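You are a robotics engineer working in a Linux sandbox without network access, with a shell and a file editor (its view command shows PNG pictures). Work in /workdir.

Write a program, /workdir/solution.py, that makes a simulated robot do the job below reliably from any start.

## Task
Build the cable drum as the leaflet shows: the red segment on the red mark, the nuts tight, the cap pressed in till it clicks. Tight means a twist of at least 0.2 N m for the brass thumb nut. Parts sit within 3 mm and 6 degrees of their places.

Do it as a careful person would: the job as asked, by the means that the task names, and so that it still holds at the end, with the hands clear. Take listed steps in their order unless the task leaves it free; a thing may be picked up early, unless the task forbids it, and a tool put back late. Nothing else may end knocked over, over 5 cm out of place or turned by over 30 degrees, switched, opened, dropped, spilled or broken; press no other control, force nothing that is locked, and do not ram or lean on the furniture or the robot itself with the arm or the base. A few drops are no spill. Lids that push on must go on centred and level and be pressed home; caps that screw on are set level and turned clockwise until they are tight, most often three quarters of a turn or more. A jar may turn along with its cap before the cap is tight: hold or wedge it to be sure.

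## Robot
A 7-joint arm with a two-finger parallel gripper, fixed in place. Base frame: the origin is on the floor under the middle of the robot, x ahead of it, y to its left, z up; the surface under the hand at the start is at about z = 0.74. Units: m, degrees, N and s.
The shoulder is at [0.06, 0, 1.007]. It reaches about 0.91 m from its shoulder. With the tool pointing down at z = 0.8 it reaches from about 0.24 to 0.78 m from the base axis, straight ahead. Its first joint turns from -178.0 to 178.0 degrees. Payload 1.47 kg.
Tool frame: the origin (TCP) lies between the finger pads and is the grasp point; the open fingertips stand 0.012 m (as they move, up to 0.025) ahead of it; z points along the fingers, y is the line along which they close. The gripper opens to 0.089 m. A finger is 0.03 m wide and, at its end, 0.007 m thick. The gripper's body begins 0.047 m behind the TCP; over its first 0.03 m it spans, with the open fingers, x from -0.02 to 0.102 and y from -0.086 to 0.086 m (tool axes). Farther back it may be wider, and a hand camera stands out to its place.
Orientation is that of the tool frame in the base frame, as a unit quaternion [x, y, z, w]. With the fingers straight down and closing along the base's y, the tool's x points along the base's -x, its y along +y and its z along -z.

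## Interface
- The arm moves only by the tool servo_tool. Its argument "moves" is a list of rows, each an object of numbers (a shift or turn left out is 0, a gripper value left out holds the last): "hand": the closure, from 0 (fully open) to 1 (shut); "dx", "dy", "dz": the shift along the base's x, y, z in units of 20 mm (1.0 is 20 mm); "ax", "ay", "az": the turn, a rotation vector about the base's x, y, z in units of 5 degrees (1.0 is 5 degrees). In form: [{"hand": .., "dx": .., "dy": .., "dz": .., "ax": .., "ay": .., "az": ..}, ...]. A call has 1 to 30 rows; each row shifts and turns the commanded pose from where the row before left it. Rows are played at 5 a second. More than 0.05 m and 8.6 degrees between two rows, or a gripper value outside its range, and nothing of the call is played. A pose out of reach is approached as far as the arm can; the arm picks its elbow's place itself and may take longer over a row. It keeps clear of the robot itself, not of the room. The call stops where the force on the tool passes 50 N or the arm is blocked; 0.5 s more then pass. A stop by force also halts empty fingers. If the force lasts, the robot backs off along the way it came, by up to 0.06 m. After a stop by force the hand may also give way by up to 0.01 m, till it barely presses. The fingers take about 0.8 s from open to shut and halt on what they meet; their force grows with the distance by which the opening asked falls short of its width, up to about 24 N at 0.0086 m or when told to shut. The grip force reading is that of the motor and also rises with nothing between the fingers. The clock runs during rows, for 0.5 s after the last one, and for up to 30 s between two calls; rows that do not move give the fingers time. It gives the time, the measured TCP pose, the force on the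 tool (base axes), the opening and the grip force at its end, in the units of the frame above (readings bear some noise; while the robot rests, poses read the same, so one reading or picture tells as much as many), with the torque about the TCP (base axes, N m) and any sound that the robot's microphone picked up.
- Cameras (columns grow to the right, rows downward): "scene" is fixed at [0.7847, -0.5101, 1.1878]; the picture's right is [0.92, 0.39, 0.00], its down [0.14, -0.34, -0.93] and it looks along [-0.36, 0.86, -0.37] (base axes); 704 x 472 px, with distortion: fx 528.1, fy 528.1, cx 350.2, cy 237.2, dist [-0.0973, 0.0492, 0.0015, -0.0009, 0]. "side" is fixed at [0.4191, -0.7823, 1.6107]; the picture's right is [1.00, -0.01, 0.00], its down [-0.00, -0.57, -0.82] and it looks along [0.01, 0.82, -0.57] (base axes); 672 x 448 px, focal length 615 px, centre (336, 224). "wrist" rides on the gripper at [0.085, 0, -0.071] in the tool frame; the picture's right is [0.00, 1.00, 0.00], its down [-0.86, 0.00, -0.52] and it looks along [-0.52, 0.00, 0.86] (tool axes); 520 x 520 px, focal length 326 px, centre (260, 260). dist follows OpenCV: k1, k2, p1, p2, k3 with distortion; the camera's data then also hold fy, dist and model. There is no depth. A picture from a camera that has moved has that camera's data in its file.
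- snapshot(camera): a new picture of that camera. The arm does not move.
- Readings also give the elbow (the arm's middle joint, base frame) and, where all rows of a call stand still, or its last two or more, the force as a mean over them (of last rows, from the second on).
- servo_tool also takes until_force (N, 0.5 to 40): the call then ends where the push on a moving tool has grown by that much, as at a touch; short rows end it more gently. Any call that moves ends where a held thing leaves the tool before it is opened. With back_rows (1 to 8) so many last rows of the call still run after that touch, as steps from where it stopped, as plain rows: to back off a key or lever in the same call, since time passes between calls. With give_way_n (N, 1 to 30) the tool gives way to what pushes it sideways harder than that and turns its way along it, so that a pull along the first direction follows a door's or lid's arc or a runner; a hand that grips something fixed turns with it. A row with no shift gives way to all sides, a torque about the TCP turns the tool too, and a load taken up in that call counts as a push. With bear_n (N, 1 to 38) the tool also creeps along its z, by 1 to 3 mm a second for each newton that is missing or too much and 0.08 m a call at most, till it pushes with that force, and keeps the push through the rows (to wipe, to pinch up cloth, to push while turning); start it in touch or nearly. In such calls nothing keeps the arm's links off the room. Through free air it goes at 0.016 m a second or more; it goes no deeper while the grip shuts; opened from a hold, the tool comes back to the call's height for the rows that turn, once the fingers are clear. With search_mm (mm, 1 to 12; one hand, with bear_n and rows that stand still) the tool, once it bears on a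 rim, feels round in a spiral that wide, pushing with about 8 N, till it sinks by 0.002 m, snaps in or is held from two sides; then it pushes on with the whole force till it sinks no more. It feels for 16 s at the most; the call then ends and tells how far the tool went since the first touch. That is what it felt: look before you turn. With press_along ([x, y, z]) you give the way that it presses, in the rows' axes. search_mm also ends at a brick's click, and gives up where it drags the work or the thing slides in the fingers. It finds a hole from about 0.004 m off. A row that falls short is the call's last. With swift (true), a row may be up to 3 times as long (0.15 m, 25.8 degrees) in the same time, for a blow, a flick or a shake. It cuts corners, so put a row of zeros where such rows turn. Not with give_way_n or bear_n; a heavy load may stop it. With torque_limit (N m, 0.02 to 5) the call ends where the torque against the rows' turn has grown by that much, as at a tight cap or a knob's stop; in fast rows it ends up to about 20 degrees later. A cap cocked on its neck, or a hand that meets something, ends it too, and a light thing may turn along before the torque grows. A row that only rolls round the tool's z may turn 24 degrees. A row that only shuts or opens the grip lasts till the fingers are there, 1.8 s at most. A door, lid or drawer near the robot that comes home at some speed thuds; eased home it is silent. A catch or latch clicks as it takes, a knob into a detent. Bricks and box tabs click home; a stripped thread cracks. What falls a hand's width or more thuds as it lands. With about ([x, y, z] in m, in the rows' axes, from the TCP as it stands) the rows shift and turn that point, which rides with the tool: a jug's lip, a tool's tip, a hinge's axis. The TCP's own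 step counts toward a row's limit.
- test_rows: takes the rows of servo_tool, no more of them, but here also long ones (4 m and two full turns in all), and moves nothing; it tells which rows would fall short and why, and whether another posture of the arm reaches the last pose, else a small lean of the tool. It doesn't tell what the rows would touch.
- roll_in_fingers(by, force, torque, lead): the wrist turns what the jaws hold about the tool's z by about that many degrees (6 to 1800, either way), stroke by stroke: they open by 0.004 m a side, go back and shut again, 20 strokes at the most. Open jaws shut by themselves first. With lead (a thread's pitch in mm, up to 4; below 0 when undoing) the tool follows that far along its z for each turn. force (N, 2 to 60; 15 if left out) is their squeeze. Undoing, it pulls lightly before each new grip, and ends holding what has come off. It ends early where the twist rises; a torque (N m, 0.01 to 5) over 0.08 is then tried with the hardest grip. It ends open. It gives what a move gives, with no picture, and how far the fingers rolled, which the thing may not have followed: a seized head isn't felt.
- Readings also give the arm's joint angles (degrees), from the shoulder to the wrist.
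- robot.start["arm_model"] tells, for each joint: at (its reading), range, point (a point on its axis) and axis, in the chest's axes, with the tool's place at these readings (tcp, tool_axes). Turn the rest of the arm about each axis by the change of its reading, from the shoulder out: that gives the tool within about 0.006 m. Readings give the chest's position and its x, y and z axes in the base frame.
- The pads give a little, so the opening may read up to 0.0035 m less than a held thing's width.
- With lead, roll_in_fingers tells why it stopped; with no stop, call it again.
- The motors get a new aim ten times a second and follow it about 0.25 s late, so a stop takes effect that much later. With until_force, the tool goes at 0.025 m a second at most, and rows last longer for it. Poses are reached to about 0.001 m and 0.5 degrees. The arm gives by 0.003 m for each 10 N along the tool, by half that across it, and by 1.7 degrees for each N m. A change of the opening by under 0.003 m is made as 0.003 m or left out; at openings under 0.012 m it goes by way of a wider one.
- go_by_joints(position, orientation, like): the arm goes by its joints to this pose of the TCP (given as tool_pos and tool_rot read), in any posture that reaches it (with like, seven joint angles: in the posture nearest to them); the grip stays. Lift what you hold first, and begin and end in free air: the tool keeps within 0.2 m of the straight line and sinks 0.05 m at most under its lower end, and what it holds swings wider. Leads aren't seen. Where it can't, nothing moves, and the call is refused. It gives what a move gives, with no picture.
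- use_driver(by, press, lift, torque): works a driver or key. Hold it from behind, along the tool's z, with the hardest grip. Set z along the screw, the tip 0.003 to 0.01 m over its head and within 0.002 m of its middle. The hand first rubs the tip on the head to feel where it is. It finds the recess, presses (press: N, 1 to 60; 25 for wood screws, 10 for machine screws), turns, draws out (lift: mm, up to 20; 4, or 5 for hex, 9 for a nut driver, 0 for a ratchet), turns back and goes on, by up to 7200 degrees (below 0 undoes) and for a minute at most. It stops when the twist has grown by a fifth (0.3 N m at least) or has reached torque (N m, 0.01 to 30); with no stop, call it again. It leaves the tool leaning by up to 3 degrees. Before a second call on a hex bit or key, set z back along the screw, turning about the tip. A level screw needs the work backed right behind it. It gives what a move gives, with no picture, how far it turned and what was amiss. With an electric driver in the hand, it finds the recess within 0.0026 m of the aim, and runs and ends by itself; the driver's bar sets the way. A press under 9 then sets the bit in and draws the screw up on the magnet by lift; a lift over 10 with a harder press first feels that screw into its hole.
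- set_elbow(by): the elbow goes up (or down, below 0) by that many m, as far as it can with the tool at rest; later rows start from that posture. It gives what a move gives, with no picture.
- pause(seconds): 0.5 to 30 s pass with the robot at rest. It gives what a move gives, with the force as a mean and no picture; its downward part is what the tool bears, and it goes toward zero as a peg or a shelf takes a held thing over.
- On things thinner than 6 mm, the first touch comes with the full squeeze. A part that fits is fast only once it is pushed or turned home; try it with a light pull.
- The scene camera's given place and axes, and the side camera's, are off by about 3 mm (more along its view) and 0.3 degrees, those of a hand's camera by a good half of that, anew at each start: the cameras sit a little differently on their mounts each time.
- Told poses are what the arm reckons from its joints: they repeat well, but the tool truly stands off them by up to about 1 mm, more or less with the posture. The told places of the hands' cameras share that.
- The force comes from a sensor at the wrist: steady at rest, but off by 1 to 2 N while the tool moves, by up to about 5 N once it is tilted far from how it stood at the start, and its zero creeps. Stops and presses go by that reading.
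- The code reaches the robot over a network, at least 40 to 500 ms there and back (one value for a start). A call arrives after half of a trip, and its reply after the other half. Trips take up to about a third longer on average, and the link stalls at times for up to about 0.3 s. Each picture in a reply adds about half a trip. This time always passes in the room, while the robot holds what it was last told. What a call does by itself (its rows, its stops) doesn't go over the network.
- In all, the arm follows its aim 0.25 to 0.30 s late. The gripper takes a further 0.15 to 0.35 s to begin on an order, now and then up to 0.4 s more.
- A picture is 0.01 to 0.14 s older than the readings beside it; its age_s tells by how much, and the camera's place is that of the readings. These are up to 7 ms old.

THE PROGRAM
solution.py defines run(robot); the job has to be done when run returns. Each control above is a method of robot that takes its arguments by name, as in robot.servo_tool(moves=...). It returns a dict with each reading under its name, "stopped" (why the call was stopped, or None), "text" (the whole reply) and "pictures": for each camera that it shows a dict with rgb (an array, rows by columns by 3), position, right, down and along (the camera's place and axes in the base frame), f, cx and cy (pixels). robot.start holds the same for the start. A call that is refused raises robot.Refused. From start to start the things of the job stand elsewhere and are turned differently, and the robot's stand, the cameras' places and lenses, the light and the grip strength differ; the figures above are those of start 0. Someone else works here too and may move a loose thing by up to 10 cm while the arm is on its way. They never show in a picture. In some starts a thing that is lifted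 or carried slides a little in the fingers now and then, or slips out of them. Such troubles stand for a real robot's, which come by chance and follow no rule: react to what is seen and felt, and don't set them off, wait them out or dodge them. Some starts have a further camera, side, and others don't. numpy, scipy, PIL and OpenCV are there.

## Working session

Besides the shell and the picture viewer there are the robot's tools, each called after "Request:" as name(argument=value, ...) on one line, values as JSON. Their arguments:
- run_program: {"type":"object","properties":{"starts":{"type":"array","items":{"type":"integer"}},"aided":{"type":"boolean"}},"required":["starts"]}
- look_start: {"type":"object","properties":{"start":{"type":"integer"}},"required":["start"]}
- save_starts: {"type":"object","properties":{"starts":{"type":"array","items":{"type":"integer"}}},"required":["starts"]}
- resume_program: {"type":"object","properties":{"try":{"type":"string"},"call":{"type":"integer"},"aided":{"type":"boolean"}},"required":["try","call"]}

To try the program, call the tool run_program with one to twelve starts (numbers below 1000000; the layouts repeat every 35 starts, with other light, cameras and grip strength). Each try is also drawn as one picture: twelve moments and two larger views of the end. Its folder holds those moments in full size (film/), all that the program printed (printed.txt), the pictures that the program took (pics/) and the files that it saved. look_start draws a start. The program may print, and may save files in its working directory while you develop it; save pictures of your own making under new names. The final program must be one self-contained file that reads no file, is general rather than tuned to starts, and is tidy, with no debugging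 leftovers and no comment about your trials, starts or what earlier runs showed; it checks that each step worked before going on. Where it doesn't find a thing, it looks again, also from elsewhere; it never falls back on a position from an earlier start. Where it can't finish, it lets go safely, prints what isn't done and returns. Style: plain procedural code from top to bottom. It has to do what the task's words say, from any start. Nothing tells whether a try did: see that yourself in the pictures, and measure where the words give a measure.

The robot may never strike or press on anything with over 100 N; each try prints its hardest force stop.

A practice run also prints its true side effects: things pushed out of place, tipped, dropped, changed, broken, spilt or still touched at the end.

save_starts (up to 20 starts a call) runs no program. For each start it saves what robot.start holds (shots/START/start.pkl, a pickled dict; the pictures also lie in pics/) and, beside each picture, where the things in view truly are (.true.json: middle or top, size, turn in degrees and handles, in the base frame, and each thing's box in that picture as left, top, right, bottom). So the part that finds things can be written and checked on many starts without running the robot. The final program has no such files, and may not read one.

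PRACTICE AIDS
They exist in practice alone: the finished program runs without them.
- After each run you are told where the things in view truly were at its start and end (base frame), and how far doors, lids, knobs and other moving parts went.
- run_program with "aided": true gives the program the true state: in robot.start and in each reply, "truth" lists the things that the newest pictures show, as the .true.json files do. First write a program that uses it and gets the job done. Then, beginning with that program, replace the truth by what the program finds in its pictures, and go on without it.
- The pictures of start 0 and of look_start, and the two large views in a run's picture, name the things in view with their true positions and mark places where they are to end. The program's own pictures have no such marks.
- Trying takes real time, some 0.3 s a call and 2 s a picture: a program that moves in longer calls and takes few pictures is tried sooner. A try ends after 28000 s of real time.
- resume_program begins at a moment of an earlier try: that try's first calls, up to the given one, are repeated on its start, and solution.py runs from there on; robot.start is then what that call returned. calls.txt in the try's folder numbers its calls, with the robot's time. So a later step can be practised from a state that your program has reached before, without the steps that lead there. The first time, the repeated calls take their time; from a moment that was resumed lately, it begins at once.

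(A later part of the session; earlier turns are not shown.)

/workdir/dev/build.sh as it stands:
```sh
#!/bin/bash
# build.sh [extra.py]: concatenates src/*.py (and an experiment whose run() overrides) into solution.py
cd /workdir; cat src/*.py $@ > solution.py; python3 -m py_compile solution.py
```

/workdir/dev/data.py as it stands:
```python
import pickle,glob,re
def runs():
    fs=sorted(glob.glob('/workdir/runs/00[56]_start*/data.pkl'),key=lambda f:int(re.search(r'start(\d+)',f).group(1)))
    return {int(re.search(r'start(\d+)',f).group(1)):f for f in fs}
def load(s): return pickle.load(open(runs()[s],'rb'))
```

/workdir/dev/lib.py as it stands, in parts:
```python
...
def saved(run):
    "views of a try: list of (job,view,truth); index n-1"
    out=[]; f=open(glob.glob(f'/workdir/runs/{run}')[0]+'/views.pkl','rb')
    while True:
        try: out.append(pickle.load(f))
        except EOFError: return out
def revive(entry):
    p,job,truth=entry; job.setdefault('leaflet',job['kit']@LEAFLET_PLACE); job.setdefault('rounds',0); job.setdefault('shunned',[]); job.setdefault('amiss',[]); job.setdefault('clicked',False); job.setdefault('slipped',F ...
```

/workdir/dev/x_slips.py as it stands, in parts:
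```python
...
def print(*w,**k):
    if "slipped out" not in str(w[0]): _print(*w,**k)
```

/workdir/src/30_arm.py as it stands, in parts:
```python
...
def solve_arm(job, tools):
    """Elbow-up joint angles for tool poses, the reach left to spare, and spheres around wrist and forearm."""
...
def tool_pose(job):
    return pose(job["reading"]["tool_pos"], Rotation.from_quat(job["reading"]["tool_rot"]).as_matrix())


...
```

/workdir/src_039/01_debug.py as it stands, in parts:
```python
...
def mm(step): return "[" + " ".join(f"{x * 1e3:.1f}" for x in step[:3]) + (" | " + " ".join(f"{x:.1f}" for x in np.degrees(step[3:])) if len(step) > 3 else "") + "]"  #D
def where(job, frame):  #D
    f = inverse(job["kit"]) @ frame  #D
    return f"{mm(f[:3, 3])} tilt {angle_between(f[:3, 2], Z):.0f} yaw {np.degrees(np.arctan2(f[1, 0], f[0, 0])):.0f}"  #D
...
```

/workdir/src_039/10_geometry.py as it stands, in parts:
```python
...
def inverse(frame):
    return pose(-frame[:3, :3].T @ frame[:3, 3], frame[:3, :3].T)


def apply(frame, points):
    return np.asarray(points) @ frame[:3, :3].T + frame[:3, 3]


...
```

```bash
cd /workdir && sed -n 380,402p runs/041_start419/log.txt | cut -c1-260; sed -n 805,822p runs/041_start419/calls.txt | cut -c1-420
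```

```text
2036    seed white 0.43 [-54.0 106.0 0.0] [309] 0.23
2036    seed white 0.36 [234.0 -179.0 0.0] [318, 317, 319] 0.07
2036    seed white 0.34 [321.0 -179.0 0.0] [318, 319] 0.16
2036    seed white 0.26 [-195.0 106.0 0.0] [309, 310] 0.31
2036    seed white 0.24 [180.0 -179.0 0.0] [317, 318, 316] 0.26
2036    seed white 0.22 [21.0 -179.0 0.0] [316, 315, 317] 0.19
2036    seed white 0.21 [120.0 -179.0 0.0] [316, 317, 318] 0.21
2036    seed white 0.21 [-75.0 -32.0 0.0] [309] 0.2
2082    seed white 0.39 [-174.0 112.0 0.0] [309, 327, 326] 0.26
2082    seed white 0.37 [-54.0 106.0 0.0] [325, 309, 326] 0.19
2082    seed white 0.34 [234.0 -179.0 0.0] [318, 317, 319] 0.22
2082    seed white 0.29 [285.0 -23.0 0.0] [322, 323] 0.06
2082    seed white 0.29 [57.0 106.0 0.0] [323, 325, 324] 0.08
2082    seed white 0.28 [345.0 -179.0 0.0] [319, 318, 320] 0.14
2082    seed white 0.27 [-393.0 -128.0 0.0] [311, 312, 313] 0.16
2082    seed white 0.24 [-369.0 -206.0 0.0] [313, 312, 311] 0.1
2082   found white 0.26 [-170.1 117.4 12.3] tilt 87 yaw 0 TRUTH [17.4 -126.0 38.3] tilt 0 vs 87
2118       call 815 go_by_joints  F [0.4, 0.8, 0.7] {'stopped': 'the force on the tool passed its limit at 94 N (the readings are from after the stop)', 'stops so far': '1, the hardest at 94 N'}
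2123       call 816   F [0.6, 0.9, 1.2] {'stops so far': '1, the hardest at 94 N'}
2126       call 818   F [0.7, 0.5, 1.0] {'stops so far': '1, the hardest at 94 N'}
2129       call 819 go_by_joints  F [0.7, -0.2, 1.3] {'stops so far': '1, the hardest at 94 N'}
2132       call 820   F [0.2, 0.1, 1.3] {'stops so far': '1, the hardest at 94 N'}
2132  inspect white [331, 332] 0.24 [-172.5 135.4 32.6] tilt 91 yaw 0 moved [11.1 14.4 20.2] TRUTH [6.5 -141.1 18.1] tilt 0 vs 91
805 2074.3 s snapshot
806 2077.0 s servo_tool
807 2077.0 s snapshot
808 2079.6 s servo_tool
809 2079.6 s snapshot
810 2082.3 s servo_tool
811 2082.4 s snapshot
812 2113.2 s servo_tool
813 2115.7 s servo_tool
814 2117.6 s go_by_joints
815 2123.2 s servo_tool
816 2123.3 s snapshot
817 2126.2 s servo_tool
818 2128.8 s go_by_joints
819 2131.6 s servo_tool
820 2131.7 s snapshot
821 2162.5 s servo_tool
822 2164.8 s servo_tool
```

```bash
cd /workdir && cat src/20_kit.py; cat dev/lib.py; cat dev/v.py
```

```text
# ---------------------------------------------------------------- the kit
# The kit frame lies on the drum's axis at the top of the parts board; its -y points at the red mark.

TABLE_HEIGHT, TABLE_TOP, TABLE_FRONT = 0.74, -0.013, -0.2
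HUB_UNDERSIDE, HUB_TOP, PIN_TOP, STUD_TOP, TUBE_TOP = 0.03, 0.035, 0.049, 0.081, 0.0895
RIM_RADIUS, STUD_RADIUS = 0.083, 0.054
RIM_TOP = HUB_TOP + 0.024
CHEEK_TOP = RIM_TOP + 0.005
RED_SLOT, WHITE_SLOTS, STUD_ANGLES = 270, (90, 30, 150, 330, 210), (120, 0, 240)
STUDS = [polar(STUD_RADIUS, angle) for angle in STUD_ANGLES]
PINS = [polar(RIM_RADIUS, slot + side) for slot in (RED_SLOT, *WHITE_SLOTS) for side in (-18, 18)]
ANCHOR = polar(RIM_RADIUS, RED_SLOT)

HUB = model(
    [box((-0.068, 0.068), (-0.068, 0.068), (0, 0.012)), disc(0.1, HUB_UNDERSIDE, HUB_TOP), disc(0.0159, 0, TUBE_TOP)]
    + [disc(0.003, HUB_TOP, PIN_TOP, at) for at in PINS] + [disc(0.004, HUB_TOP, STUD_TOP, at) for at in STUDS],
    [rim(0.0998, HUB_TOP, step=0.004), rim(0.0159, TUBE_TOP), rim(0.01355, TUBE_TOP),
     line((0, -0.0706, HUB_TOP), (0.0112, -0.045, HUB_TOP), (-0.0112, -0.045, HUB_TOP), (0, -0.0706, HUB_TOP)),
     line(*[(x, y, HUB_TOP) for x, y in ((-0.0122, -0.099), (-0.0122, -0.0948), (0.0122, -0.0948), (0.0122, -0.099))])]
    + [rim(0.0021, PIN_TOP, at) for at in PINS] + [rim(0.0031, STUD_TOP, at) for at in STUDS],
    [wall(0.0159, HUB_TOP, TUBE_TOP - 0.002, step=0.003)]
    + [wall(0.003, HUB_TOP + 0.002, PIN_TOP - 0.003, at) for at in PINS]
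    + [wall(0.004, HUB_TOP + 0.002, STUD_TOP - 0.003, at) for at in STUDS])

BOARD = box((-0.38, 0.38), (-0.165, 0.105), (TABLE_TOP - 0.02, 0))
TABLE = box((-0.585, 0.585), (TABLE_FRONT, 0.3), (TABLE_TOP - 0.04, TABLE_TOP))
PEGS = [disc(0.003, 0, 0.008, (x, -0.138)) for x in (-0.1, -0.048, 0.004, 0.065, 0.125, 0.185)]
PIN_BLOCK = box((0.322, 0.348), (-0.151, -0.125), (0, 0.028))
LABEL = box((-0.167, -0.089), (0.078, 0.1), (-0.002, 0))
LEAFLET_PLACE, LEAFLET_SLOPE = pose((0, 0.115, TABLE_TOP)), pose(rotation=about(X, -27))
LEAFLET_CORNERS = [(-0.21, 0, 0), (-0.21, 0, 0.297), (0.21, 0, 0.297), (0.21, 0, 0), (-0.21, 0, 0)]
LEAFLET = model([box((-0.218, 0.218), (0, 0.03), (0, 0.305), LEAFLET_SLOPE), box((-0.224, 0.224), (0, 0.2), (0, 0.004))],
                [line(*apply(LEAFLET_SLOPE, LEAFLET_CORNERS), step=0.01)])
WALLS = [box((-1, 1), (0.3, 0.5), (-1, 2)), box((-0.8, -0.6), (-1, 1), (-1, 2))]
CHEEK_REST = pose((0.255, 0, 0.013))
CHEEK_STAND = [disc(0.04, 0, 0.008, CHEEK_REST[:2, 3]), disc(0.0125, 0.008, 0.012, CHEEK_REST[:2, 3])]
FURNITURE = [BOARD, TABLE, PIN_BLOCK, *CHEEK_STAND, *PEGS, *WALLS]
ROBOT_FOOT = [box((-0.2, 0.2), (-0.2, 0.2), (0, 0.745)), disc(0.085, 0.7, 1.06, (0.06, 0))]


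def segment_model(holes):
    """A rim segment about the middle of its bolt circle, bulging toward +y."""
    centre = np.array([0, -RIM_RADIUS, 0])
    radii, half_angle, faces = (0.072, 0.094), 29.4, (-0.012, 0.012)
    ends = (90 - half_angle, 90 + half_angle)
    edges = [rim(radius, z, centre, ends, 0.003) for radius in radii for z in faces]
    for end in ends:
        corners = [centre + polar(radii[r], end, faces[z]) for r, z in ((0, 0), (0, 1), (1, 1), (1, 0), (0, 0))]
        edges.append(line(*corners, step=0.003))
    edges += [rim(0.0033, z, centre + polar(RIM_RADIUS, 90 + hole), step=0.001) for hole in holes for z in faces]
    cuts = np.array([[centre + polar(radius, angle, z) for radius in radii for z in faces] for angle in np.linspace(*ends, 6)])
    return model([arc(*radii, half_angle, 0.012, centre)], edges, pieces=np.concatenate([cuts[:-1], cuts[1:]], 1))


def round_model(*profile, bore=0.0):
    """A turned part from its profile of (radius, height) in mm, bottom first, with a bore through it."""
    profile = np.array(profile) * MM
    edges = [rim(*point, step=0.0015) for point in profile]
    edges += [rim(bore * MM, z, step=0.0006) for z in profile[[0, -1], 1] if bore]
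    steps = [(lower[0], upper[0], lower[1], upper[1]) for lower, upper in zip(profile, profile[1:]) if upper[1] > lower[1]]
    walls = [wall(radius, low, high, step=0.0015) for radius, other, low, high in steps if radius == other]
    pieces = [np.vstack([rim(radius, low, step=0.003), rim(other, high, step=0.003)])[:, :3]
              for radius, other, low, high in steps if radius > 0.005]
    return model([disc(min(radius, other), low, high) for radius, other, low, high in steps], edges, walls, pieces)


MODELS = {
    "red": segment_model((-18, 0, 18)),
    "white": segment_model((-18, 18)),
    "sleeve": round_model((7.95, -11.9), (7.95, 11.9), bore=4.5),
    "nut": round_model((8, -8), (8, -2.1), (12.75, -2.1), (12.75, 8.1), bore=4),
    "pin": round_model((2.2, -33.3), (3, -32.1), (3, -7.8), (9, -7.8), (9, 6.5), (8, 7.5)),
    "cap": round_model((11.7, -15), (13.2, -13), (13.2, -5), (16, -5), (16, 3.5), (14.5, 5)),
    "cheek": model(
        [disc(0.1, -0.005, 0), disc(0.0228, 0, 0.015)],
        [rim(0.0997, 0, step=0.004), rim(0.0228, 0.015), rim(0.0167, 0.015)]
        + [rim(radius, 0, ANCHOR) for radius in (0.0037, 0.00935, 0.01295)] + [rim(0.0048, 0, at) for at in STUDS],
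        [wall(0.0228, 0, 0.015)]),
}
SEGMENTS, ROUND = ("red", "white"), ("sleeve", "nut", "pin", "cap")
NAMES = {"red": "red rim segment", "white": "white rim segment", "sleeve": "spacer sleeve", "cheek": "top drum cheek",
         "nut": "brass thumb nut", "pin": "anchor pin", "cap": "shaft cap"}
COUNTS = {"red": 1, "white": 5, "sleeve": 3, "cheek": 1, "nut": 3, "pin": 1, "cap": 1}
HUES = {"red": 20, "white": 122, "sleeve": 122, "nut": -88, "pin": -108, "cap": -30, "cheek": 122}


# ---------------------------------------------------------------- the hand

OPEN = 0.0887


def fingertip(opening):
    """How far the fingertips stand ahead of the TCP."""
    return np.sqrt(0.055 ** 2 - (opening / 2 - 0.009) ** 2) - 0.0299


def finger_solids(opening):
    """Pad plate, rib, knuckle and link of both fingers in the tool frame."""
    tip = fingertip(opening)
    pieces = ((0.015, 0, 0.007, 0, 0.039), (0.006, 0.004, 0.014, 0.0095, 0.04),
              (0.014, 0.003, 0.019, 0.038, 0.07), (0.01, 0.015, 0.034, 0.048, 0.072), (0.01, 0.03, 0.05, 0.06, 0.085))
    return [box((-x, x), (side * (opening / 2 + inner), side * (opening / 2 + outer)), (tip - back, tip - front))
            for x, inner, outer, front, back in pieces for side in (-1, 1)]


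HAND_BODY = [box((-0.024, 0.026), (-0.052, 0.052), (-0.08, -0.047)), box((-0.04, 0.04), (-0.052, 0.052), (-0.15, -0.08)),
             box((-0.066, -0.04), (-0.025, 0.025), (-0.135, -0.078)), box((0.07, 0.106), (-0.016, 0.016), (-0.1, -0.058))]


def skin(solid, step):
    """Points spread over the surface of a solid."""
    shape, size, height, frame = solid
    if shape == "box":
        axes = [np.linspace(-half, half, int(2 * half / step) + 2) for half in (*size, height)]
        grid = np.stack(np.meshgrid(*axes), -1).reshape(-1, 3)
        return apply(frame, grid[np.isclose(abs(grid), (*size, height)).any(1)])
    radii, span = (size[:2], 90 + np.degrees(size[2]) * np.array([-1, 1])) if shape == "arc" else (size, (0, 360))
    levels = np.linspace(-height, height, int(2 * height / step) + 2)
    return apply(frame, np.vstack([rim(radius, z, span=span, step=step)[:, :3] for radius in radii for z in levels]))


def spheres_on(solids, step, room):
    """Points over solids, each with the room it wants around it."""
    points = np.vstack([np.zeros((0, 3))] + [skin(solid, step) for solid in solids])
    return np.c_[points, np.full(len(points), room)]


@functools.lru_cache(64)
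def hand_spheres(opening):
    """The hand in the tool frame, as points with the room that they want."""
    fingers = finger_solids(opening)
    return np.vstack([spheres_on(fingers[:4], 0.005, 0.0008), spheres_on(fingers[4:], 0.009, 0.002),
                      spheres_on(HAND_BODY, 0.018, 0.005)])
import glob,sys,os,pickle,time
sys.path.insert(0,'/workdir/dev')
for _f in sorted(glob.glob('/workdir/'+os.environ.get('SRC','src')+'/*.py')): exec(compile(open(_f).read(),_f,'exec'))
import data as DATA
np.set_printoptions(precision=3,suppress=True,linewidth=200)
B45=about(Z,-45)
KIND={'red rim segment':'red','white rim segment':'white','spacer sleeve':'sleeve','brass thumb nut':'nut','anchor pin':'pin','shaft cap':'cap','top drum cheek':'cheek'}
def things(t): return t['things'] if isinstance(t,dict) else t
def offline(s):
    "job and views from collected data"
    D=DATA.load(s); st=pickle.load(open(f'/workdir/shots/{s}/start.pkl','rb'))
    job=dict(robot=None,reading=st,arm=arm_sizes(st),parts=[],held=None,mount=np.eye(4))
    job['camera_on_tool']=inverse(tool_pose(job))@camera_pose(st['pictures']['wrist'])
    from truth import truth
    ch=[t for t in truth(s) if t['name']=='top drum cheek'][0]
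    job['kit']=pose(np.r_[ch['centre'][:2],.7533]-B45@[.255,0,0],B45)
    V=[]; job['leaflet']=job['kit']@LEAFLET_PLACE
    for d in D:
        job['reading']=d['reading']; v=make_view(job,d['pic']); v['tag']=d['tag']; v['truth']=things(d['truth']); V.append(v)
    return job,V,st
def draw(view,items,margin=25,size=300,blockers=[]):
    "crop around the models, edges drawn"
    P=[project(view,seen_edges(view,sh,fr,blockers)[0]) for sh,fr in items]
    c=project(view,np.array([fr[:3,3] for _,fr in items])); A=np.vstack(P+[c]); mid=(A.min(0)+A.max(0))/2; half=(A.max(0)-A.min(0)).max()/2+margin; k=size/(2*half)
    M=np.array([[k,0,size/2-k*mid[0]],[0,k,size/2-k*mid[1]]]); im=cv2.warpAffine(view['image'][...,::-1].astype(np.uint8),M,(size,size),flags=cv2.INTER_CUBIC)
    for p in np.vstack(P): 
        q=np.round(M@[*p,1]).astype(int)
        if (q>0).all() and (q<size-1).all(): im[q[1]-(size>250):q[1]+1,q[0]-(size>250):q[0]+1]=(0,255,0)
    return im
def sheet(ims,cols,name='a'):
    ims=list(ims)
    while len(ims)%cols: ims.append(ims[0]*0)
    cv2.imwrite(f'/workdir/view/{name}.png',np.vstack([np.hstack(ims[k:k+cols]) for k in range(0,len(ims),cols)]))
def saved(run):
    "views of a try: list of (job,view,truth); index n-1"
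    out=[]; f=open(glob.glob(f'/workdir/runs/{run}')[0]+'/views.pkl','rb')
    while True:
        try: out.append(pickle.load(f))
        except EOFError: return out
def revive(entry):
    p,job,truth=entry; job.setdefault('leaflet',job['kit']@LEAFLET_PLACE); job.setdefault('rounds',0); job.setdefault('shunned',[]); job.setdefault('amiss',[]); job.setdefault('clicked',False); job.setdefault('slipped',False); LOG['truth']=truth; p=dict(p); p['rgb']=cv2.imdecode(p['rgb'],1); v=make_view(job,p); v['n']=0; v['truth']=truth and things(truth); return job,v
#!/usr/bin/env python3
# v.py run n n n ... [-s size] [-c cols] [-z]: saved wrist views with the believed parts drawn (-z: zoom on the TCP)
exec(open('/workdir/dev/lib.py').read())
A=sys.argv[2:]; size=380; cols=4; zoom='-z' in A; raw='-r' in A; A=[a for a in A if a not in('-z','-r')]
if '-s' in A: i=A.index('-s'); size=int(A[i+1]); del A[i:i+2]
if '-c' in A: i=A.index('-c'); cols=int(A[i+1]); del A[i:i+2]
ims=[]; run=sys.argv[1]; S=saved(run)
for a in A:
    if '_' in a: S=saved(a); continue
    job,v=revive(S[int(a)-1]); k=size/(260 if zoom else 520); o=np.array([130,190]) if zoom else np.zeros(2)
    im=cv2.warpAffine(v['image'][...,::-1].astype(np.uint8),np.c_[np.eye(2)*k,-o*k+(k-1)/2],(size,size),flags=cv2.INTER_CUBIC)
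    for p in [] if raw else job['parts']:
        fr=v['tool']@job['grip'] if p is job['held'] else p['pose']
        for q in ((project(v,seen_edges(v,MODELS[p['kind']],fr,obstacles(job,p))[0])-o+.5)*k-.5).round().astype(int):
            if (q>=0).all() and (q<size).all(): im[q[1],q[0]]=(255,0,255) if p is job['held'] else (0,255,0)
    cv2.putText(im,a,(3,16),0,.6,(0,255,255),2); ims.append(im)
sheet(ims,min(cols,len(ims)))
```

```bash
cd /workdir && cat > /tmp/a.py <<'E'
exec(open('/workdir/dev/lib.py').read())
S=saved('041_start419')
for n in (328,329,330,331,332):
    job,v=revive(S[n-1]); r=job['reading']
    t=tool_pose(job)
    print(n,r['t'],where(job,t),np.round(r['joint angles']),solve_arm(job,[t])[0][0].round(),'elbow',mm(apply(inverse(job['kit']),r['elbow'])), 'z',(inverse(job['kit'])@t)[:3,2],'x',(inverse(job['kit'])@t)[:3,0])
print(mm(apply(inverse(job['kit']),job['arm']['shoulder'])), where(job,job['leaflet']))
E
python3 /tmp/a.py; python3 dev/v.py 041_start419 309 325 326 329 330 331 332 333 -r; grep -c go_by_joints runs/0[34]*/calls.txt | grep -v ":0"; grep -l "passed its limit" runs/*/log.txt
```

```text
328 2077.0 [-470.9 69.8 145.4] tilt 142 yaw 90 [ 44.  47.  52.  88. -82.  52.  83.] [ 80.  35.   0.  91. -46.  29.  71.] elbow [-131.5 -300.4 428.2] z [ 0.001  0.616 -0.788] x [-0.001  0.788  0.616]
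329 2079.6 [-480.4 -77.2 146.2] tilt 142 yaw 105 [ 30.  30.  64. 118. -85.  39.  90.] [ 85.  15.   0. 120. -60.  18.  80.] elbow [-95.4 -363.2 495.3] z [-0.16   0.596 -0.787] x [-0.198  0.762  0.617]
330 2082.3 [-481.4 -249.5 144.5] tilt 142 yaw 90 [ 29.   8.  82. 134. -65.  47. 112.] [109.   1.   0. 135. -58.  41. 108.] elbow [-128.7 -475.9 543.3] z [-0.004  0.615 -0.788] x [-0.001  0.788  0.615]
331 2123.2 [-159.0 73.4 100.0] tilt 155 yaw 105 [-12.  58.  75. 110. -78.  46.  36.] [ 51.  23.   0. 116.  12.  16. -20.] elbow [94.1 -358.9 400.4] z [-0.103  0.408 -0.907] x [-0.238  0.875  0.421]
332 2131.6 [-172.9 116.0 112.8] tilt 180 yaw 45 [52. 44.  1. 71. -0. 66. 52.] [52. 44.  0. 71.  0. 66. 52.] elbow [-120.2 -300.4 430.2] z [-0.001 -0.001 -1.   ] x [ 0.707  0.707 -0.002]
[-92.4 -538.7 254.3] [-2.8 127.1 -13.0] tilt 0 yaw 0
runs/030_start122/calls.txt:2
runs/030_start123/calls.txt:3
runs/030_start158/calls.txt:2
runs/030_start169/calls.txt:3
runs/030_start228/calls.txt:2
runs/030_start263/calls.txt:2
runs/031_start112778/calls.txt:8
runs/031_start216510/calls.txt:1
runs/031_start237254/calls.txt:2
runs/031_start428142/calls.txt:3
runs/031_start570366/calls.txt:2
runs/031_start629258/calls.txt:3
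runs/031_start648324/calls.txt:4
runs/031_start69418/calls.txt:3
runs/031_start710985/calls.txt:5
runs/031_start73079/calls.txt:2
runs/031_start781391/calls.txt:4
runs/031_start817747/calls.txt:4
runs/032_start169/calls.txt:4
runs/033_start301/calls.txt:6
runs/033_start307/calls.txt:4
runs/033_start312/calls.txt:4
runs/033_start319/calls.txt:6
runs/033_start326/calls.txt:9
runs/033_start335/calls.txt:5
runs/034_start335/calls.txt:5
runs/035_start319/calls.txt:37
runs/036_start319/calls.txt:2
runs/037_start319/calls.txt:6
runs/038_start319/calls.txt:17
runs/039_start351/calls.txt:1
runs/039_start357/calls.txt:6
runs/039_start364/calls.txt:2
runs/039_start369/calls.txt:18
runs/039_start376/calls.txt:9
runs/039_start383/calls.txt:5
runs/040_start376/calls.txt:11
runs/041_start385/calls.txt:15
runs/041_start388/calls.txt:39
runs/041_start393/calls.txt:4
runs/041_start397/calls.txt:14
runs/041_start402/calls.txt:4
runs/041_start408/calls.txt:6
runs/041_start414/calls.txt:3
runs/041_start419/calls.txt:29
runs/021_start8/log.txt
runs/038_start319/log.txt
runs/041_start419/log.txt
```

View /workdir/view/a.png

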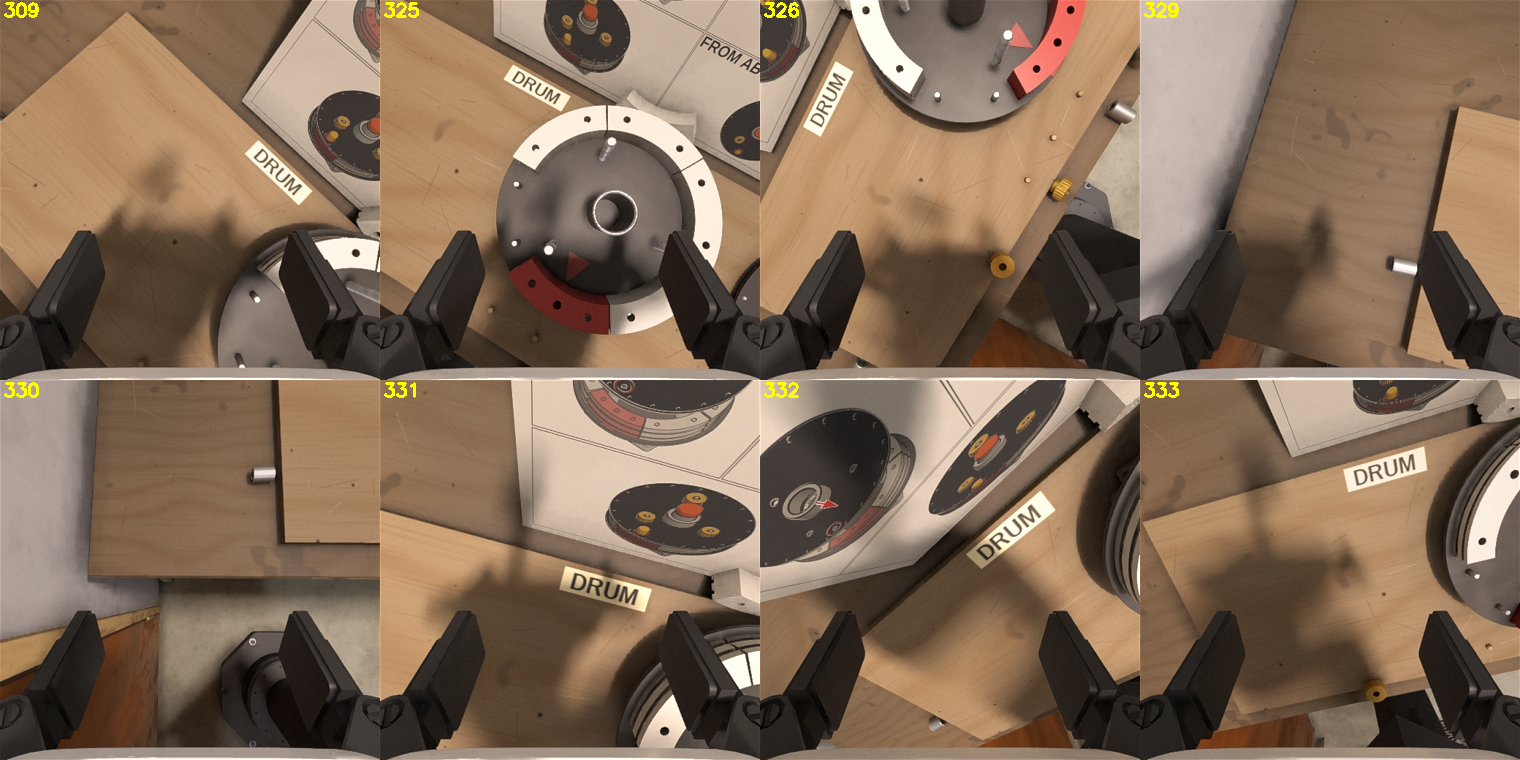

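```bash
cd /workdir && grep -n -B6 "passed its limit" runs/038_start319/log.txt | cut -c1-250; grep -n -B3 "passed its limit" runs/021_start8/log.txt | cut -c1-250; grep -h "blocked" runs/0[34]*/log.txt | cut -c1-250 | head
```

```text
100-1730  lifted [18.0 -29.3 42.9] tilt 90 yaw 117 to [17.8 -29.8 77.6] tilt 90 yaw 117
101-1730    travel failed False [9.0 115.1 10.1 | -90.2 -24.5 46.6] [26.7, 17.3, 3.3, 119.4, 25.3, 31.2, 114.2] [ 62.  56.   0.  68. -64.  91. 128.]
102-1736       call 242 go_by_joints  F [0.1, -1.5, -0.7] {}
103-1739   grip 90 0.73 [0.0 -0.1 0.1 | 0.0 -0.0 0.0] 
104-1739 PRACTICE DROP 30 35 25 45
105-1746  DROPPED [-19.4 42.3 136.8] tilt 73 yaw -176
106:1747       call 248   F [-0.7, -1.4, -1.5] {'stopped': 'row 4: the force on the tool passed its limit at 50 N (the readings are from after the stop)', 'stops so far': '1, the hardest at 50 N'}
186-753       call 348  {'torque_limit': 0.12} F [-2.9, 15.6, -1.0] {}
187-760       call 350  {'torque_limit': 0.12} F [-0.4, -1.8, -0.2] {'stopped': 'row 4: the torque grew by the amount asked'}
188-776   twist 0.16 27.7
189:780       call 366   F [-1.4, -5.6, -2.0] {'stopped': 'row 8: the force on the tool passed its limit at 55 N (the readings are from after the stop)', 'stops so far': '1, the hardest at 55 N'}
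--
277-884       call 450   F [5.6, 4.0, 2.6] {'stops so far': '1, the hardest at 55 N'}
278-884   twist 0.1 22.5
279-887       call 451   F [-2.7, -3.8, 5.1] {'stops so far': '1, the hardest at 55 N'}
280:888       call 452  {'torque_limit': 0.12} F [-1.4, 6.8, -0.6] {'stopped': 'row 1: the force on the tool passed its limit at 50 N (the readings are from after the stop)', 'stops so far': '2, the hardest at 55 N'}
--
295-904       call 467   F [4.9, -3.0, 10.2] {'stops so far': '2, the hardest at 55 N'}
296-904   twist 0.11 22.9
297-907       call 468   F [6.6, -6.6, 17.2] {'stops so far': '2, the hardest at 55 N'}
298:909       call 469  {'torque_limit': 0.12} F [-0.8, 0.3, -1.1] {'stopped': 'row 2: the force on the tool passed its limit at 63 N (the readings are from after the stop)', 'stops so far': '3, the hardest at 63 N'}
--
331-966       call 502   F [-0.6, -1.0, -1.3] {'stops so far': '3, the hardest at 63 N'}
332-967       call 503   F [-0.5, -0.7, -1.2] {'stops so far': '3, the hardest at 63 N'}
333-967  gripped 0.0248 [-0.3 -0.1 -0.8 | -0.5 0.3 -0.3] [-0.5, -0.7, -1.2]
334:968       call 504   F [-0.2, -0.5, -1.3] {'stopped': 'row 4: the force on the tool passed its limit at 50 N (the readings are from after the stop)', 'stops so far': '4, the hardest at 63 N'}
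701  blocked [-2.6 -2.7 -12.3 | -0.1 0.2 0.2]
1891  blocked [-1.8 -2.7 -5.3 | -0.3 0.6 0.0]
2426       call 523   F [1.2, -1.1, -0.2] {'stopped': 'row 9: the arm was blocked (hand on something outside)', 'the wrist leant on something, up to 57 N': '', 'hardest press of base, trunk or arm so far': '56 N', 'stops so far': '2, the hardest at 5
```

```bash
cd /workdir && cat src/50_finding.py
```

```text
# ---------------------------------------------------------------- finding parts

GOOD_FIT, FAIR_FIT, POOR_FIT = 0.55, 0.35, 0.2
AT_REST, LEANING = (0.004, 0.004, 0.0003, 0.003, 0.003, 0.3), (0.003, 0.003, 0.001, 0.15, 0.15, 0.3)
LIKELY_LEANS = {"sleeve": (35, 81), "nut": (14, 90), "pin": (14, 81), "cap": (26, 90)}
FAINT_INNER_EDGES = {"cap": 0.15}
LIFTS = (0, 0.012, 0.024)
CELL = 0.003
CELLS = np.mgrid[-0.6:0.6:CELL, -0.215:0.29:CELL, 0:1][..., 0].transpose(1, 2, 0)
SQUARE = np.mgrid[-1:1:19j, -1:1:19j, 0:1].reshape(3, -1).T


def template(view, kind, frame, blockers=None):
    """What a part at a pose should show, as a patch of edge grain and colour, with the pixel of its corner."""
    shape = MODELS[kind]
    points, tangents = outline(shape, frame, view["camera"][:3, 3])
    points, tangents = apply(frame, points), tangents @ frame[:3, :3].T
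    pixels = np.clip(project(view, points), -200, 700)
    seen = np.ones(len(points), bool) if blockers is None else in_sight(view, points, blockers)
    corner = np.floor(pixels.min(0)).astype(int) - 8
    patch = np.zeros((*np.ceil(pixels.max(0) - corner).astype(int)[::-1] + 9, 3), np.float32)
    body = np.zeros(patch.shape[:2], np.uint8)
    for piece in shape["pieces"]:
        corners = np.clip(project(view, apply(frame, piece)), -200, 700) - corner
        cv2.fillConvexPoly(body, cv2.convexHull(np.round(corners * 8).astype(np.int32)), 1, shift=3)
    around = cv2.dilate(body, np.ones((7, 7), np.uint8)) - body
    patch[..., 2] = 0.5 * (body / (body.sum() + 1) - around / (around.sum() + 1))
    columns, rows = np.round(pixels - corner).astype(int).T
    weights = np.where(cv2.erode(body, np.ones((3, 3), np.uint8))[rows, columns], FAINT_INNER_EDGES.get(kind, 1), 1)
    weights = 0.5 * weights * seen / max(weights @ seen, 0.7 * weights.sum())
    x, y = (project(view, points + tangents * 1e-4) - pixels).T
    np.add.at(patch[..., :2], (rows, columns), np.c_[y * y - x * x, -2 * x * y] * (weights / (x * x + y * y + 1e-9))[:, None])
    return patch, corner


def evidence(job, view, kind, blur=0.6):
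    """The maps of a view that templates are laid on; for a loose sleeve, with the other pale things blanked out."""
    grain = cv2.GaussianBlur(view["grain"], (0, 0), blur) * (0.7 + 0.4 * blur)
    maps = np.dstack([grain, tint(job, view, kind)]).astype(np.float32)
    if kind == "sleeve" and not job["held"]:
        pale = [apply(job["kit"], skin(LABEL, 1)), apply(job["leaflet"], LEAFLET["edges"][:, :3])]
        pieces = [(part, piece) for part in job["parts"] if part["kind"] in SEGMENTS for piece in MODELS["white"]["pieces"]]
        pale += [apply(part["pose"], piece) for part, piece in pieces if not part["built"]]
        maps[cv2.dilate(silhouettes(view, pale), np.ones((3, 3), np.uint8)) > 0] = 0
        rim_tops = [apply(part["pose"], piece[piece[:, 2] > 0]) for part, piece in pieces if part["kind"] == "white"]
        maps[silhouettes(view, rim_tops) > 0, 2] = 0
    return maps


def window(image, corner, size):
    """A part of an image, filled up with zeros beyond its borders."""
    return cv2.warpAffine(image, np.c_[np.eye(2), -corner], (int(size[1]), int(size[0])), flags=cv2.INTER_NEAREST)


def qualities(job, views, kind, frames, blockers):
    """How well the views bear out a part at each pose, by its edges and its colour, from 0 to about 1."""
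    result = np.zeros(len(frames))
    for view in views:
        image = evidence(job, view, kind)
        for index, frame in enumerate(frames):
            patch, corner = template(view, kind, frame, blockers)
            result[index] += (window(image, corner, patch.shape) * patch).sum() / len(views)
    return result


def rank_poses(job, views, kind, trials):
    """From trials of one rotation and many close places each, the best pose of each, the best first."""
    near, ranked = trials[0][1][0], []
    maps = [evidence(job, view, kind, min(0.0009 * view["focal"] / norm(near - view["camera"][:3, 3]), 2.5)) for view in views]
    for rotation, places in trials:
        middle, scores = places[len(places) // 2], 0
        for view, image in zip(views, maps):
            patch, corner = template(view, kind, pose(middle, rotation))
            shifts = project(view, places) - project(view, middle)
            margin = int(min(abs(shifts).max(), 100)) + 1
            response = cv2.matchTemplate(window(image, corner - margin, np.add(patch.shape, 2 * margin)), patch, cv2.TM_CCORR)
            scores += sample(response, shifts[:, None] + margin)[:, 0]
        ranked.append((scores.max(), pose(places[scores.argmax()], rotation)))
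    return [frame for _, frame in sorted(ranked, key=lambda entry: -entry[0])]


def ground_height(job, points):
    """The height of the table, the board, the pin's block, the disc or the drum's rim that lies under each point."""
    discs = [solid for solid in obstacles(job) if solid[0] == "disc" and solid[1][0] > 0.039 and solid[2] < 0.02]
    rims = [solid for solid in built_solids(job) if solid[0] == "arc"]
    heights = np.full(points.shape[:-1], job["kit"][2, 3] + TABLE_TOP)
    for shape, size, height, frame in placed([BOARD, PIN_BLOCK], job["kit"]) + discs + rims:
        x, y = np.moveaxis((points[..., :2] - frame[:2, 3]) @ frame[:2, :2], -1, 0)
        inside = (flat_distance(shape, size, x, y) < -0.0015) & ((size != PIN_BLOCK[1]) | (np.hypot(x, y) > 0.005))
        heights = np.where(inside, np.maximum(heights, frame[2, 3] + height), heights)
    return heights


def resting_trials(job, kind, near, rotations, lift):
    """For each rotation, the places around a point where the part would lie on the ground, or that much above it."""
    ground = ground_height(job, np.mgrid[-0.1:0.1:201j, -0.1:0.1:201j, 0:1][..., 0].T + near)
    board, trials = job["kit"][2, 3], []
    over_hub, under_hub = np.float32([ground, np.where(ground > board + HUB_UNDERSIDE, board, ground)])
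    for rotation in rotations:
        hull, places = MODELS[kind]["edges"][::3, :3] @ rotation.T, SQUARE * 0.012 + near
        floor = under_hub if max(near[2] - board, np.ptp(hull[:, 2])) < HUB_UNDERSIDE else over_hub
        places[:, 2] = lift + (sample(floor, ((places - near)[:, None, :2] + hull[:, :2] + 0.1) / 0.001) - hull[:, 2]).max(1)
        trials.append((rotation, places))
    return trials


def attitudes(kind, bearing):
    """The ways a part may lie; for a segment, those whose length runs near a bearing."""
    if kind in SEGMENTS:
        tilts = [np.eye(3), *(about(X, angle) for angle in (-90, -25, 25, 90)), about(Y, -14), about(Y, 14)]
        return [about(Z, bearing + half + step) @ tilt for half in (0, 180) for step in range(-18, 19, 6) for tilt in tilts]
    rings = ((0, 1), (25, 8), (52, 18), (70, 20), (90, 24), (110, 20), (130, 14), (155, 8), (180, 1))
    return leanings(rings[:5] if kind == "sleeve" else rings)


def search_part(job, views, kind, guess, blockers, lifts=(0,)):
    """Tries a part in many ways around a guessed pose and fits the best; gives (quality, pose)."""
    shape, best = MODELS[kind], (0, 0, guess)
    wobbles = [np.eye(3)] + [about(polar(1, bearing), 9) for bearing in range(0, 360, 60)]
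    for lift in lifts:
        ranked = rank_poses(job, views, kind, resting_trials(job, kind, guess[:3, 3], attitudes(kind, bearing_of(guess)), lift))
        level = [frame for frame in ranked if abs(frame[2, 2]) > 0.999][:2]
        level += [frame for frame in ranked if abs(frame[2, 2]) < 0.001][:2]
        fits = [fit(views, shape, frame, blockers, (5, 3, 2, 2), LEANING if lift else AT_REST) for frame in level]
        finer = [wobble @ frame[:3, :3] for frame in ranked[:6] for wobble in wobbles]
        for frame in rank_poses(job, views, kind, resting_trials(job, kind, ranked[0][:3, 3], finer, lift))[:5] + [guess]:
            frame = fit(views, shape, frame, blockers, (6, 4, 3, 2, 2), LEANING)
            least, most = LIKELY_LEANS.get(kind, (0, 90))
            if lift or not level or least <= np.degrees(np.arccos(min(abs(frame[2, 2]), 1))) <= most:
                fits.append(frame)
        doubts = 0.03 * (np.arange(len(fits)) >= len(level)) + 0.05 * (lift > 0)
        scores = merits = qualities(job, views, kind, fits, blockers) - doubts
        if kind in ROUND:
            merits = scores + [exactness(views, shape, frame, blockers) for frame in fits] - doubts
        best = max(best, *zip(merits, scores, fits), key=lambda entry: entry[0])
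        if best[1] > GOOD_FIT:
            break
    return best[1:]


def either_way_up(job, views, kind, guess, blockers):
    """The best fit of a segment that lies on its side: rocking on its back, or standing on its ends."""
    along, fits = unit(guess[:3, 0] * [1, 1, 0]), [guess]
    for bulge in (Z, -Z):
        lying = np.c_[along, bulge, np.cross(along, bulge)]
        rotations = [about(Z, yaw) @ lying @ about(Z, rock) for yaw in (-3, 0, 3) for rock in range(-15, 16, 3)]
        fits += rank_poses(job, views, kind, resting_trials(job, kind, guess[:3, 3], rotations, 0))[:3]
    fits = [fit(views, MODELS[kind], frame, blockers, (5, 3, 2, 2), LEANING) for frame in fits]
    return max(fits, key=lambda frame: edge_quality(views, MODELS[kind], frame, blockers))


def overlaps(job, kind, frame, without=None):
    """Whether a part at this pose would share its room with the leaflet, the hub, the pin's block or another part."""
    solids = [solid for solid in obstacles(job, without) if 0.007 < solid[1][0] <= 0.1]
    inner = apply(frame, MODELS[kind]["pieces"].mean(1) if kind in SEGMENTS else np.zeros((1, 3)))
    across, back, _ = apply(inverse(job["leaflet"]), inner).T
    in_leaflet = (abs(across) < 0.21) & (back > (-0.006 if kind in SEGMENTS else 0.005))
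    return in_leaflet.any() or any(distance(solid, inner).min() < 0.002 for solid in solids)


def ground_behind(job, points, eye):
    """Where the lines of sight from an eye through the points come down."""
    behind, level = points, np.inf
    for _ in range(3):
        level = np.minimum(level, ground_height(job, behind))
        behind = eye + (points - eye) * ((eye[2] - level) / (eye[2] - points[:, 2]))[:, None]
    return behind


def colour_map(job, views, kind):
    """For each cell of the table, how much the views agree that something of a part's colour stands on it."""
    cells = apply(job["kit"], CELLS).reshape(-1, 3)
    cells[:, 2] = ground_height(job, cells)
    table, solids, grey, result = placed([TABLE], job["kit"])[0], obstacles(job), HUES[kind] == HUES["white"], 0
    alike = placed([LABEL], job["kit"]) + placed(LEAFLET["solids"], job["leaflet"])
    red = next((part for part in job["parts"] if part["kind"] == "red" and part["built"]), None)
    alike += [solid for solid in obstacles(job, red) if grey and 0.007 < solid[1][0] < 0.099]
    for height in (0.008, 0.016, 0.024, 0.038):
        total, count = np.zeros(len(cells)), np.full(len(cells), 0.3)
        for view in views:
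            eye, points = view["camera"][:3, 3], cells + Z * height
            seen = in_sight(view, points, solids)
            behind = ground_behind(job, points[seen], eye)
            past_table = distance(table, behind * [1, 1, 0] + Z * table[3][2, 3]) > 0
            seen[seen] = ~hidden(behind, eye, alike, 0.002) & ~(past_table & grey)
            total[seen] += ndimage.map_coordinates(tint(job, view, kind), project(view, points[seen]).T[::-1], order=1)
            count[seen] += 1
        result = np.maximum(result, total / count)
    return result.reshape(CELLS.shape[:2]).astype(np.float32)


def likeliest_spot(kind, colours):
    """How well a colour map shows a part's footprint at best, with that cell and bearing."""
    x, y = np.mgrid[-18:19, -18:19] * CELL
    best = (0, None, None)
    for bearing in range(0, 180, 15) if kind in SEGMENTS else (0,):
        if kind in SEGMENTS:
            along, across = (x * vector[0] + y * vector[1] for vector in (polar(1, bearing), polar(1, bearing + 90)))
            footprint = (abs(along) < 0.041) & (abs(across) < 0.014)
        else:
            footprint = np.hypot(x, y) < MODELS[kind]["solids"][-1][1][0]
        response = cv2.filter2D(colours, -1, (footprint / footprint.sum()).astype(np.float32))
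        if response.max() > best[0]:
            best = (response.max(), CELLS[np.unravel_index(response.argmax(), response.shape)], bearing)
    return best


def views_of(views, point, blockers):
    """The few views that show a point best."""
    around = point + 0.008 * np.array([X, -X, Y, -Y])
    showing = [view for view in views if in_sight(view, around, blockers).mean() > 0.7]
    return sorted(showing, key=lambda view: norm(point - view["camera"][:3, 3]))[:3]


def candidates(job, views, kind, lifts):
    """Fits of a missing part at the likeliest spots of the table, as (quality, kind, pose)."""
    colours, found, blockers = colour_map(job, views, kind), [], obstacles(job)
    for _ in range(missing(job, kind) + 7):
        strength, cell, bearing = likeliest_spot(kind, colours)
        if strength < 0.12 or sum(entry[0] > GOOD_FIT for entry in found) >= missing(job, kind):
            break
        apart = norm(CELLS - cell, axis=2)
        colours[apart < 0.016] = 0
        colours[apart < 0.04] *= 0.8
        guess = job["kit"] @ pose(cell, about(Z, bearing))
        guess[2, 3] = ground_height(job, guess[:3, 3]) + 0.02
        showing = views_of(views, guess[:3, 3] + Z * 0.012, blockers)
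        if not showing:
            continue
        score, frame = search_part(job, showing, kind, guess, blockers, lifts)
        score -= 0.1 * sum(kind == other and norm(frame[:3, 3] - place) < 0.02 for other, place in job["decoys"])
        log("   seed", kind, round(strength, 2), mm(cell), [v.get("n") for v in showing], round(score, 2))  #D
        new = all(norm((frame - entry[2])[:3, 3]) > 0.012 for entry in found)
        if score > POOR_FIT and new and not overlaps(job, kind, frame):
            found.append((score, kind, frame))
            for solid in placed(MODELS[kind]["solids"], frame):
                colours[distance(solid, apply(job["kit"], CELLS) * [1, 1, 0] + Z * frame[2, 3]) < 0.006] = 0
    return found


def missing(job, kind):
    """How many parts of a kind are not yet found."""
    return COUNTS[kind] - sum(part["kind"] == kind for part in job["parts"])


def find_parts(job, views, least, lifts=(0,)):
    """Adds what the views show of the missing parts to the known ones, the best fits first."""
    for kinds in (SEGMENTS, ("cap",), ("nut", "pin"), ("sleeve",)):
        found = [entry for kind in kinds if missing(job, kind) for entry in candidates(job, views, kind, lifts)]
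        for score, kind, frame in sorted(found, key=lambda entry: -entry[0]):
            if score > least and missing(job, kind) and not overlaps(job, kind, frame):
                job["parts"].append({"kind": kind, "pose": frame, "built": False, "tries": 0})
                log("  found", kind, round(score, 2), where(job, frame), off(kind, frame))  #D


def forget(job, part):
    job["parts"] = [other for other in job["parts"] if other is not part]


def doubt(job, part):
    """Takes a find for mistaken, so that the next search prefers another spot."""
    job["decoys"].append((part["kind"], part["pose"][:3, 3]))
    forget(job, part)


def forget_moved(job, views):
    """Drops the loose parts that the views should show and do not."""
    for part in [part for part in job["parts"] if not part["built"] and part["kind"] != "cheek"]:
        kind, frame, blockers = part["kind"], part["pose"], obstacles(job, part)
        body = apply(frame, np.vstack(MODELS[kind]["pieces"]) * 0.7 + Z * 0.001)
        close = [view for view in views if norm((view["camera"] - frame)[:3, 3]) < 0.33]
        showing = [view for view in close if in_sight(view, body, blockers).mean() > 0.8]
        if showing:
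            refitted = fit(showing, MODELS[kind], frame, blockers, (3, 2), AT_REST)
            score = qualities(job, showing, kind, [frame, refitted], blockers).max()
            if score < (0.12 if kind == "sleeve" else 0.3):
                log("  gone", kind, round(score, 2), where(job, frame), [v["n"] for v in showing])  #D
                forget(job, part)


NEAR_SPOTS = [(-0.2, 0.03), (-0.36, 0.07), (-0.42, -0.07), (-0.3, -0.08), (-0.38, -0.2), (-0.25, -0.2), (-0.12, -0.2),
              (0.01, -0.2), (0.14, -0.2), (0.27, -0.19), (0.4, -0.17)]
FAR_SPOTS = [(0.5, -0.1), (0.45, 0.08), (0.3, 0.03), (0.13, 0.04), (0.05, -0.05), (-0.05, 0.03), (-0.13, -0.06), (-0.3, 0.17),
             (-0.47, 0.15), (-0.5, 0), (-0.48, -0.17)]


def survey(job, spots, height):
    """Views from above of spots of the bench, each round from another side."""
    set_hand(job, OPEN)
    wish = Z + polar(0.35, 140 * job["rounds"]) * (job["rounds"] > 0)
    return [view for spot in spots for view in look(job, apply(job["kit"], (*spot, 0)), height, wish, job["kit"][:3, 1])]


def all_missing(job):
    return sum(missing(job, kind) for kind in COUNTS)


def take_stock(job):
    """Looks over the bench, and farther and closer as long as parts are missing."""
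    views = []
    for spots, height, least, lifts in ((NEAR_SPOTS, 0.25, 0.42, (0,)), (FAR_SPOTS, 0.26, POOR_FIT, LIFTS)):
        views += survey(job, spots, height)
        forget_moved(job, views)
        find_parts(job, views, least, lifts)
        if not all_missing(job):
            break
    job["unfound"], job["rounds"] = all_missing(job), job["rounds"] + 1


def keep_track(job, views):
    """Checks the known parts against new views, and searches for those that have been moved or have fallen."""
    forget_moved(job, views)
    if all_missing(job) > job["unfound"]:
        find_parts(job, views, 0.5, (0, 0.012))
    if all_missing(job) > job["unfound"]:
        take_stock(job)
```

```bash
cd /workdir && ls runs/041_start419 | head -20; sed -n 1,8p runs/041_start419/calls.txt; cat runs/041_start419/printed.txt | tail -5; cat dev/resume.py; cat dev/b_tmp.py; ls dev; python3 - <<'E'
import pickle
st=pickle.load(open('/workdir/shots/0/start.pkl','rb')); print(st['arm_model'])
E
```

```text
calls.txt
film
film.png
log.txt
pics
printed.txt
solution.py
views.pkl
1 6.4 s servo_tool
2 6.5 s snapshot
3 10.6 s servo_tool
4 10.7 s snapshot
5 14.8 s servo_tool
6 14.8 s snapshot
7 18.9 s servo_tool
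8 19.0 s snapshot
Not done: still to be built in: white rim segment, spacer sleeve, spacer sleeve, spacer sleeve, top drum cheek, brass thumb nut, brass thumb nut, brass thumb nut, anchor pin, shaft cap.
#!/usr/bin/env python3
# resume.py RUN n [body.py]: builds solution.py that goes on from saved view n of RUN (prints the call to resume from); body.py defines body(job)
exec(open('/workdir/dev/lib.py').read())
import base64,zlib
run,n=sys.argv[1],int(sys.argv[2]); state=saved(run)[n-1][1]
calls=[l.split()[0] for l in open(f'/workdir/runs/{run}/calls.txt') if 'snapshot' in l]
calls=calls[-len(saved(run)):]
blob=base64.b64encode(zlib.compress(pickle.dumps(state))).decode()
body=open(sys.argv[3]).read() if len(sys.argv)>3 else 'def body(job):\n    empty_hand(job)\n    build(job)\n'
open('/workdir/dev/x_resume.py','w').write(f'''
{body}
def run(robot):
    import base64,zlib
    LOG["file"]=open("log.txt","w")
    job=pickle.loads(zlib.decompress(base64.b64decode("{blob}"))); job["robot"]=robot
    body(job)
''')
os.system('/workdir/dev/build.sh dev/x_resume.py'); print('resume',run,'call',calls[n-1])

_build_in=build_in; TODO=[(-95,-45,60),(-100,0,10),(-80,-78,-40),(-40,-102,-15)]
def build_in(job,seat):
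    if not TODO: return _build_in(job,seat)
    u,v,yaw=TODO.pop(0); log("PRACTICE PUT",u,v,yaw); out=unit([u,v,0])*0.045
    goals=[(job["kit"]@pose(np.array([u,v,14])*MM+out,about(Z,yaw+h)),0) for h in (0,180)]
    target,_=carry(job,goals)
    if target is None: log("no put"); return _build_in(job,seat) if not TODO else build_in(job,seat)
    glide(job,tool_for(job,target),.004,until_force=5); part=job["held"]; let_go(job,job["reading"]["opening"]); set_hand(job,0)
    w=job["kit"][:3,:3]@unit(out); body=apply(part["pose"],MODELS["white"]["edges"][:,:3]); c=part["pose"][:3,3]
    goal=upright_at(job,c+Z*.012,0)
    glide(job,shifted(goal,Z*.02)); glide(job,shifted(goal,-Z*.01),.003,until_force=4); glide(job,shifted(tool_pose(job),-w*.03),.003,bear_n=6)
    glide(job,shifted(tool_pose(job),w*.004+Z*.004)); glide(job,shifted(tool_pose(job),w*.01+Z*.06))
    job["held"]=part; job["slipped"]=True
    return False
_print=print
def print(*w,**k):
    if "slipped out" not in str(w[0]): _print(*w,**k)
def body(job):
    empty_hand(job)
    kind,place=SEATS[sum(p["built"] for p in job["parts"])]
    for _ in range(2):
        if do_step(job,kind,place): break
    print(TODO, sum(p["built"] for p in job["parts"]))
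D.pkl
D2.pkl
D3.pkl
b_cap.py
b_drops.py
b_drops2.py
b_nut.py
b_tmp.py
build.sh
cases
core0.py
data.py
dims.py
dims2.py
dims3.py
drops.pkl
f.py
final.sh
fing.py
frompics.py
lib.py
m.py
margins.py
mont.py
overturn.py
r.py
resume.py
steps.py
sub.py
t_aim.py
t_calib.py
t_cases.py
t_contour.py
t_contour2.py
t_contour3.py
t_drops.py
t_dropseed.py
t_dropview.py
t_edge.py
t_far.py
t_find.py
t_grip.py
t_ik.py
t_last.py
t_layouts.py
t_ray.py
t_regrasp.py
t_rocker.py
t_seats.py
t_views.py
tab.py
taps.py
taps2.py
tri.py
tri2.py
truth.py
unused.py
v.py
x_base.py
x_collect.py
x_fine.py
x_nut.py
x_resume.py
x_slips.py
x_template.py
{'at': [53.12, -13.89, -17.45, 115.25, -4.22, 78.05, -142.96], 'range': [[-175.0, 175.0], [-116.0, 118.0], [-175.0, 175.0], [-3.0, 181.0], [-175.0, 175.0], [-95.0, 178.0], [-175.0, 175.0]], 'point': [[0.06, 0.0, 0.0], [0.06, 0.0, 0.0], [0.0178, -0.0563, 0.2844], [0.0596, -0.0268, 0.2965], [0.3433, 0.1801, 0.3012], [0.3433, 0.1801, 0.3012], [0.404, 0.2258, 0.2042]], 'axis': [[0.0, 0.0, 1.0], [-0.7999, 0.6001, 0.0], [-0.1441, -0.192, 0.9708], [-0.5884, 0.8053, 0.072], [0.781, 0.5892, -0.207], [-0.6022, 0.7983, 0.0], [0.0001, 0.0, -1.0]], 'slides': [False, False, False, False, False, False, False], 'tcp': [0.404, 0.2258, 0.0544], 'tool_axes': [[-1.0, 0.0001, -0.0001], [0.0001, 1.0, 0.0001], [0.0001, 0.0, -1.0]]}
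```

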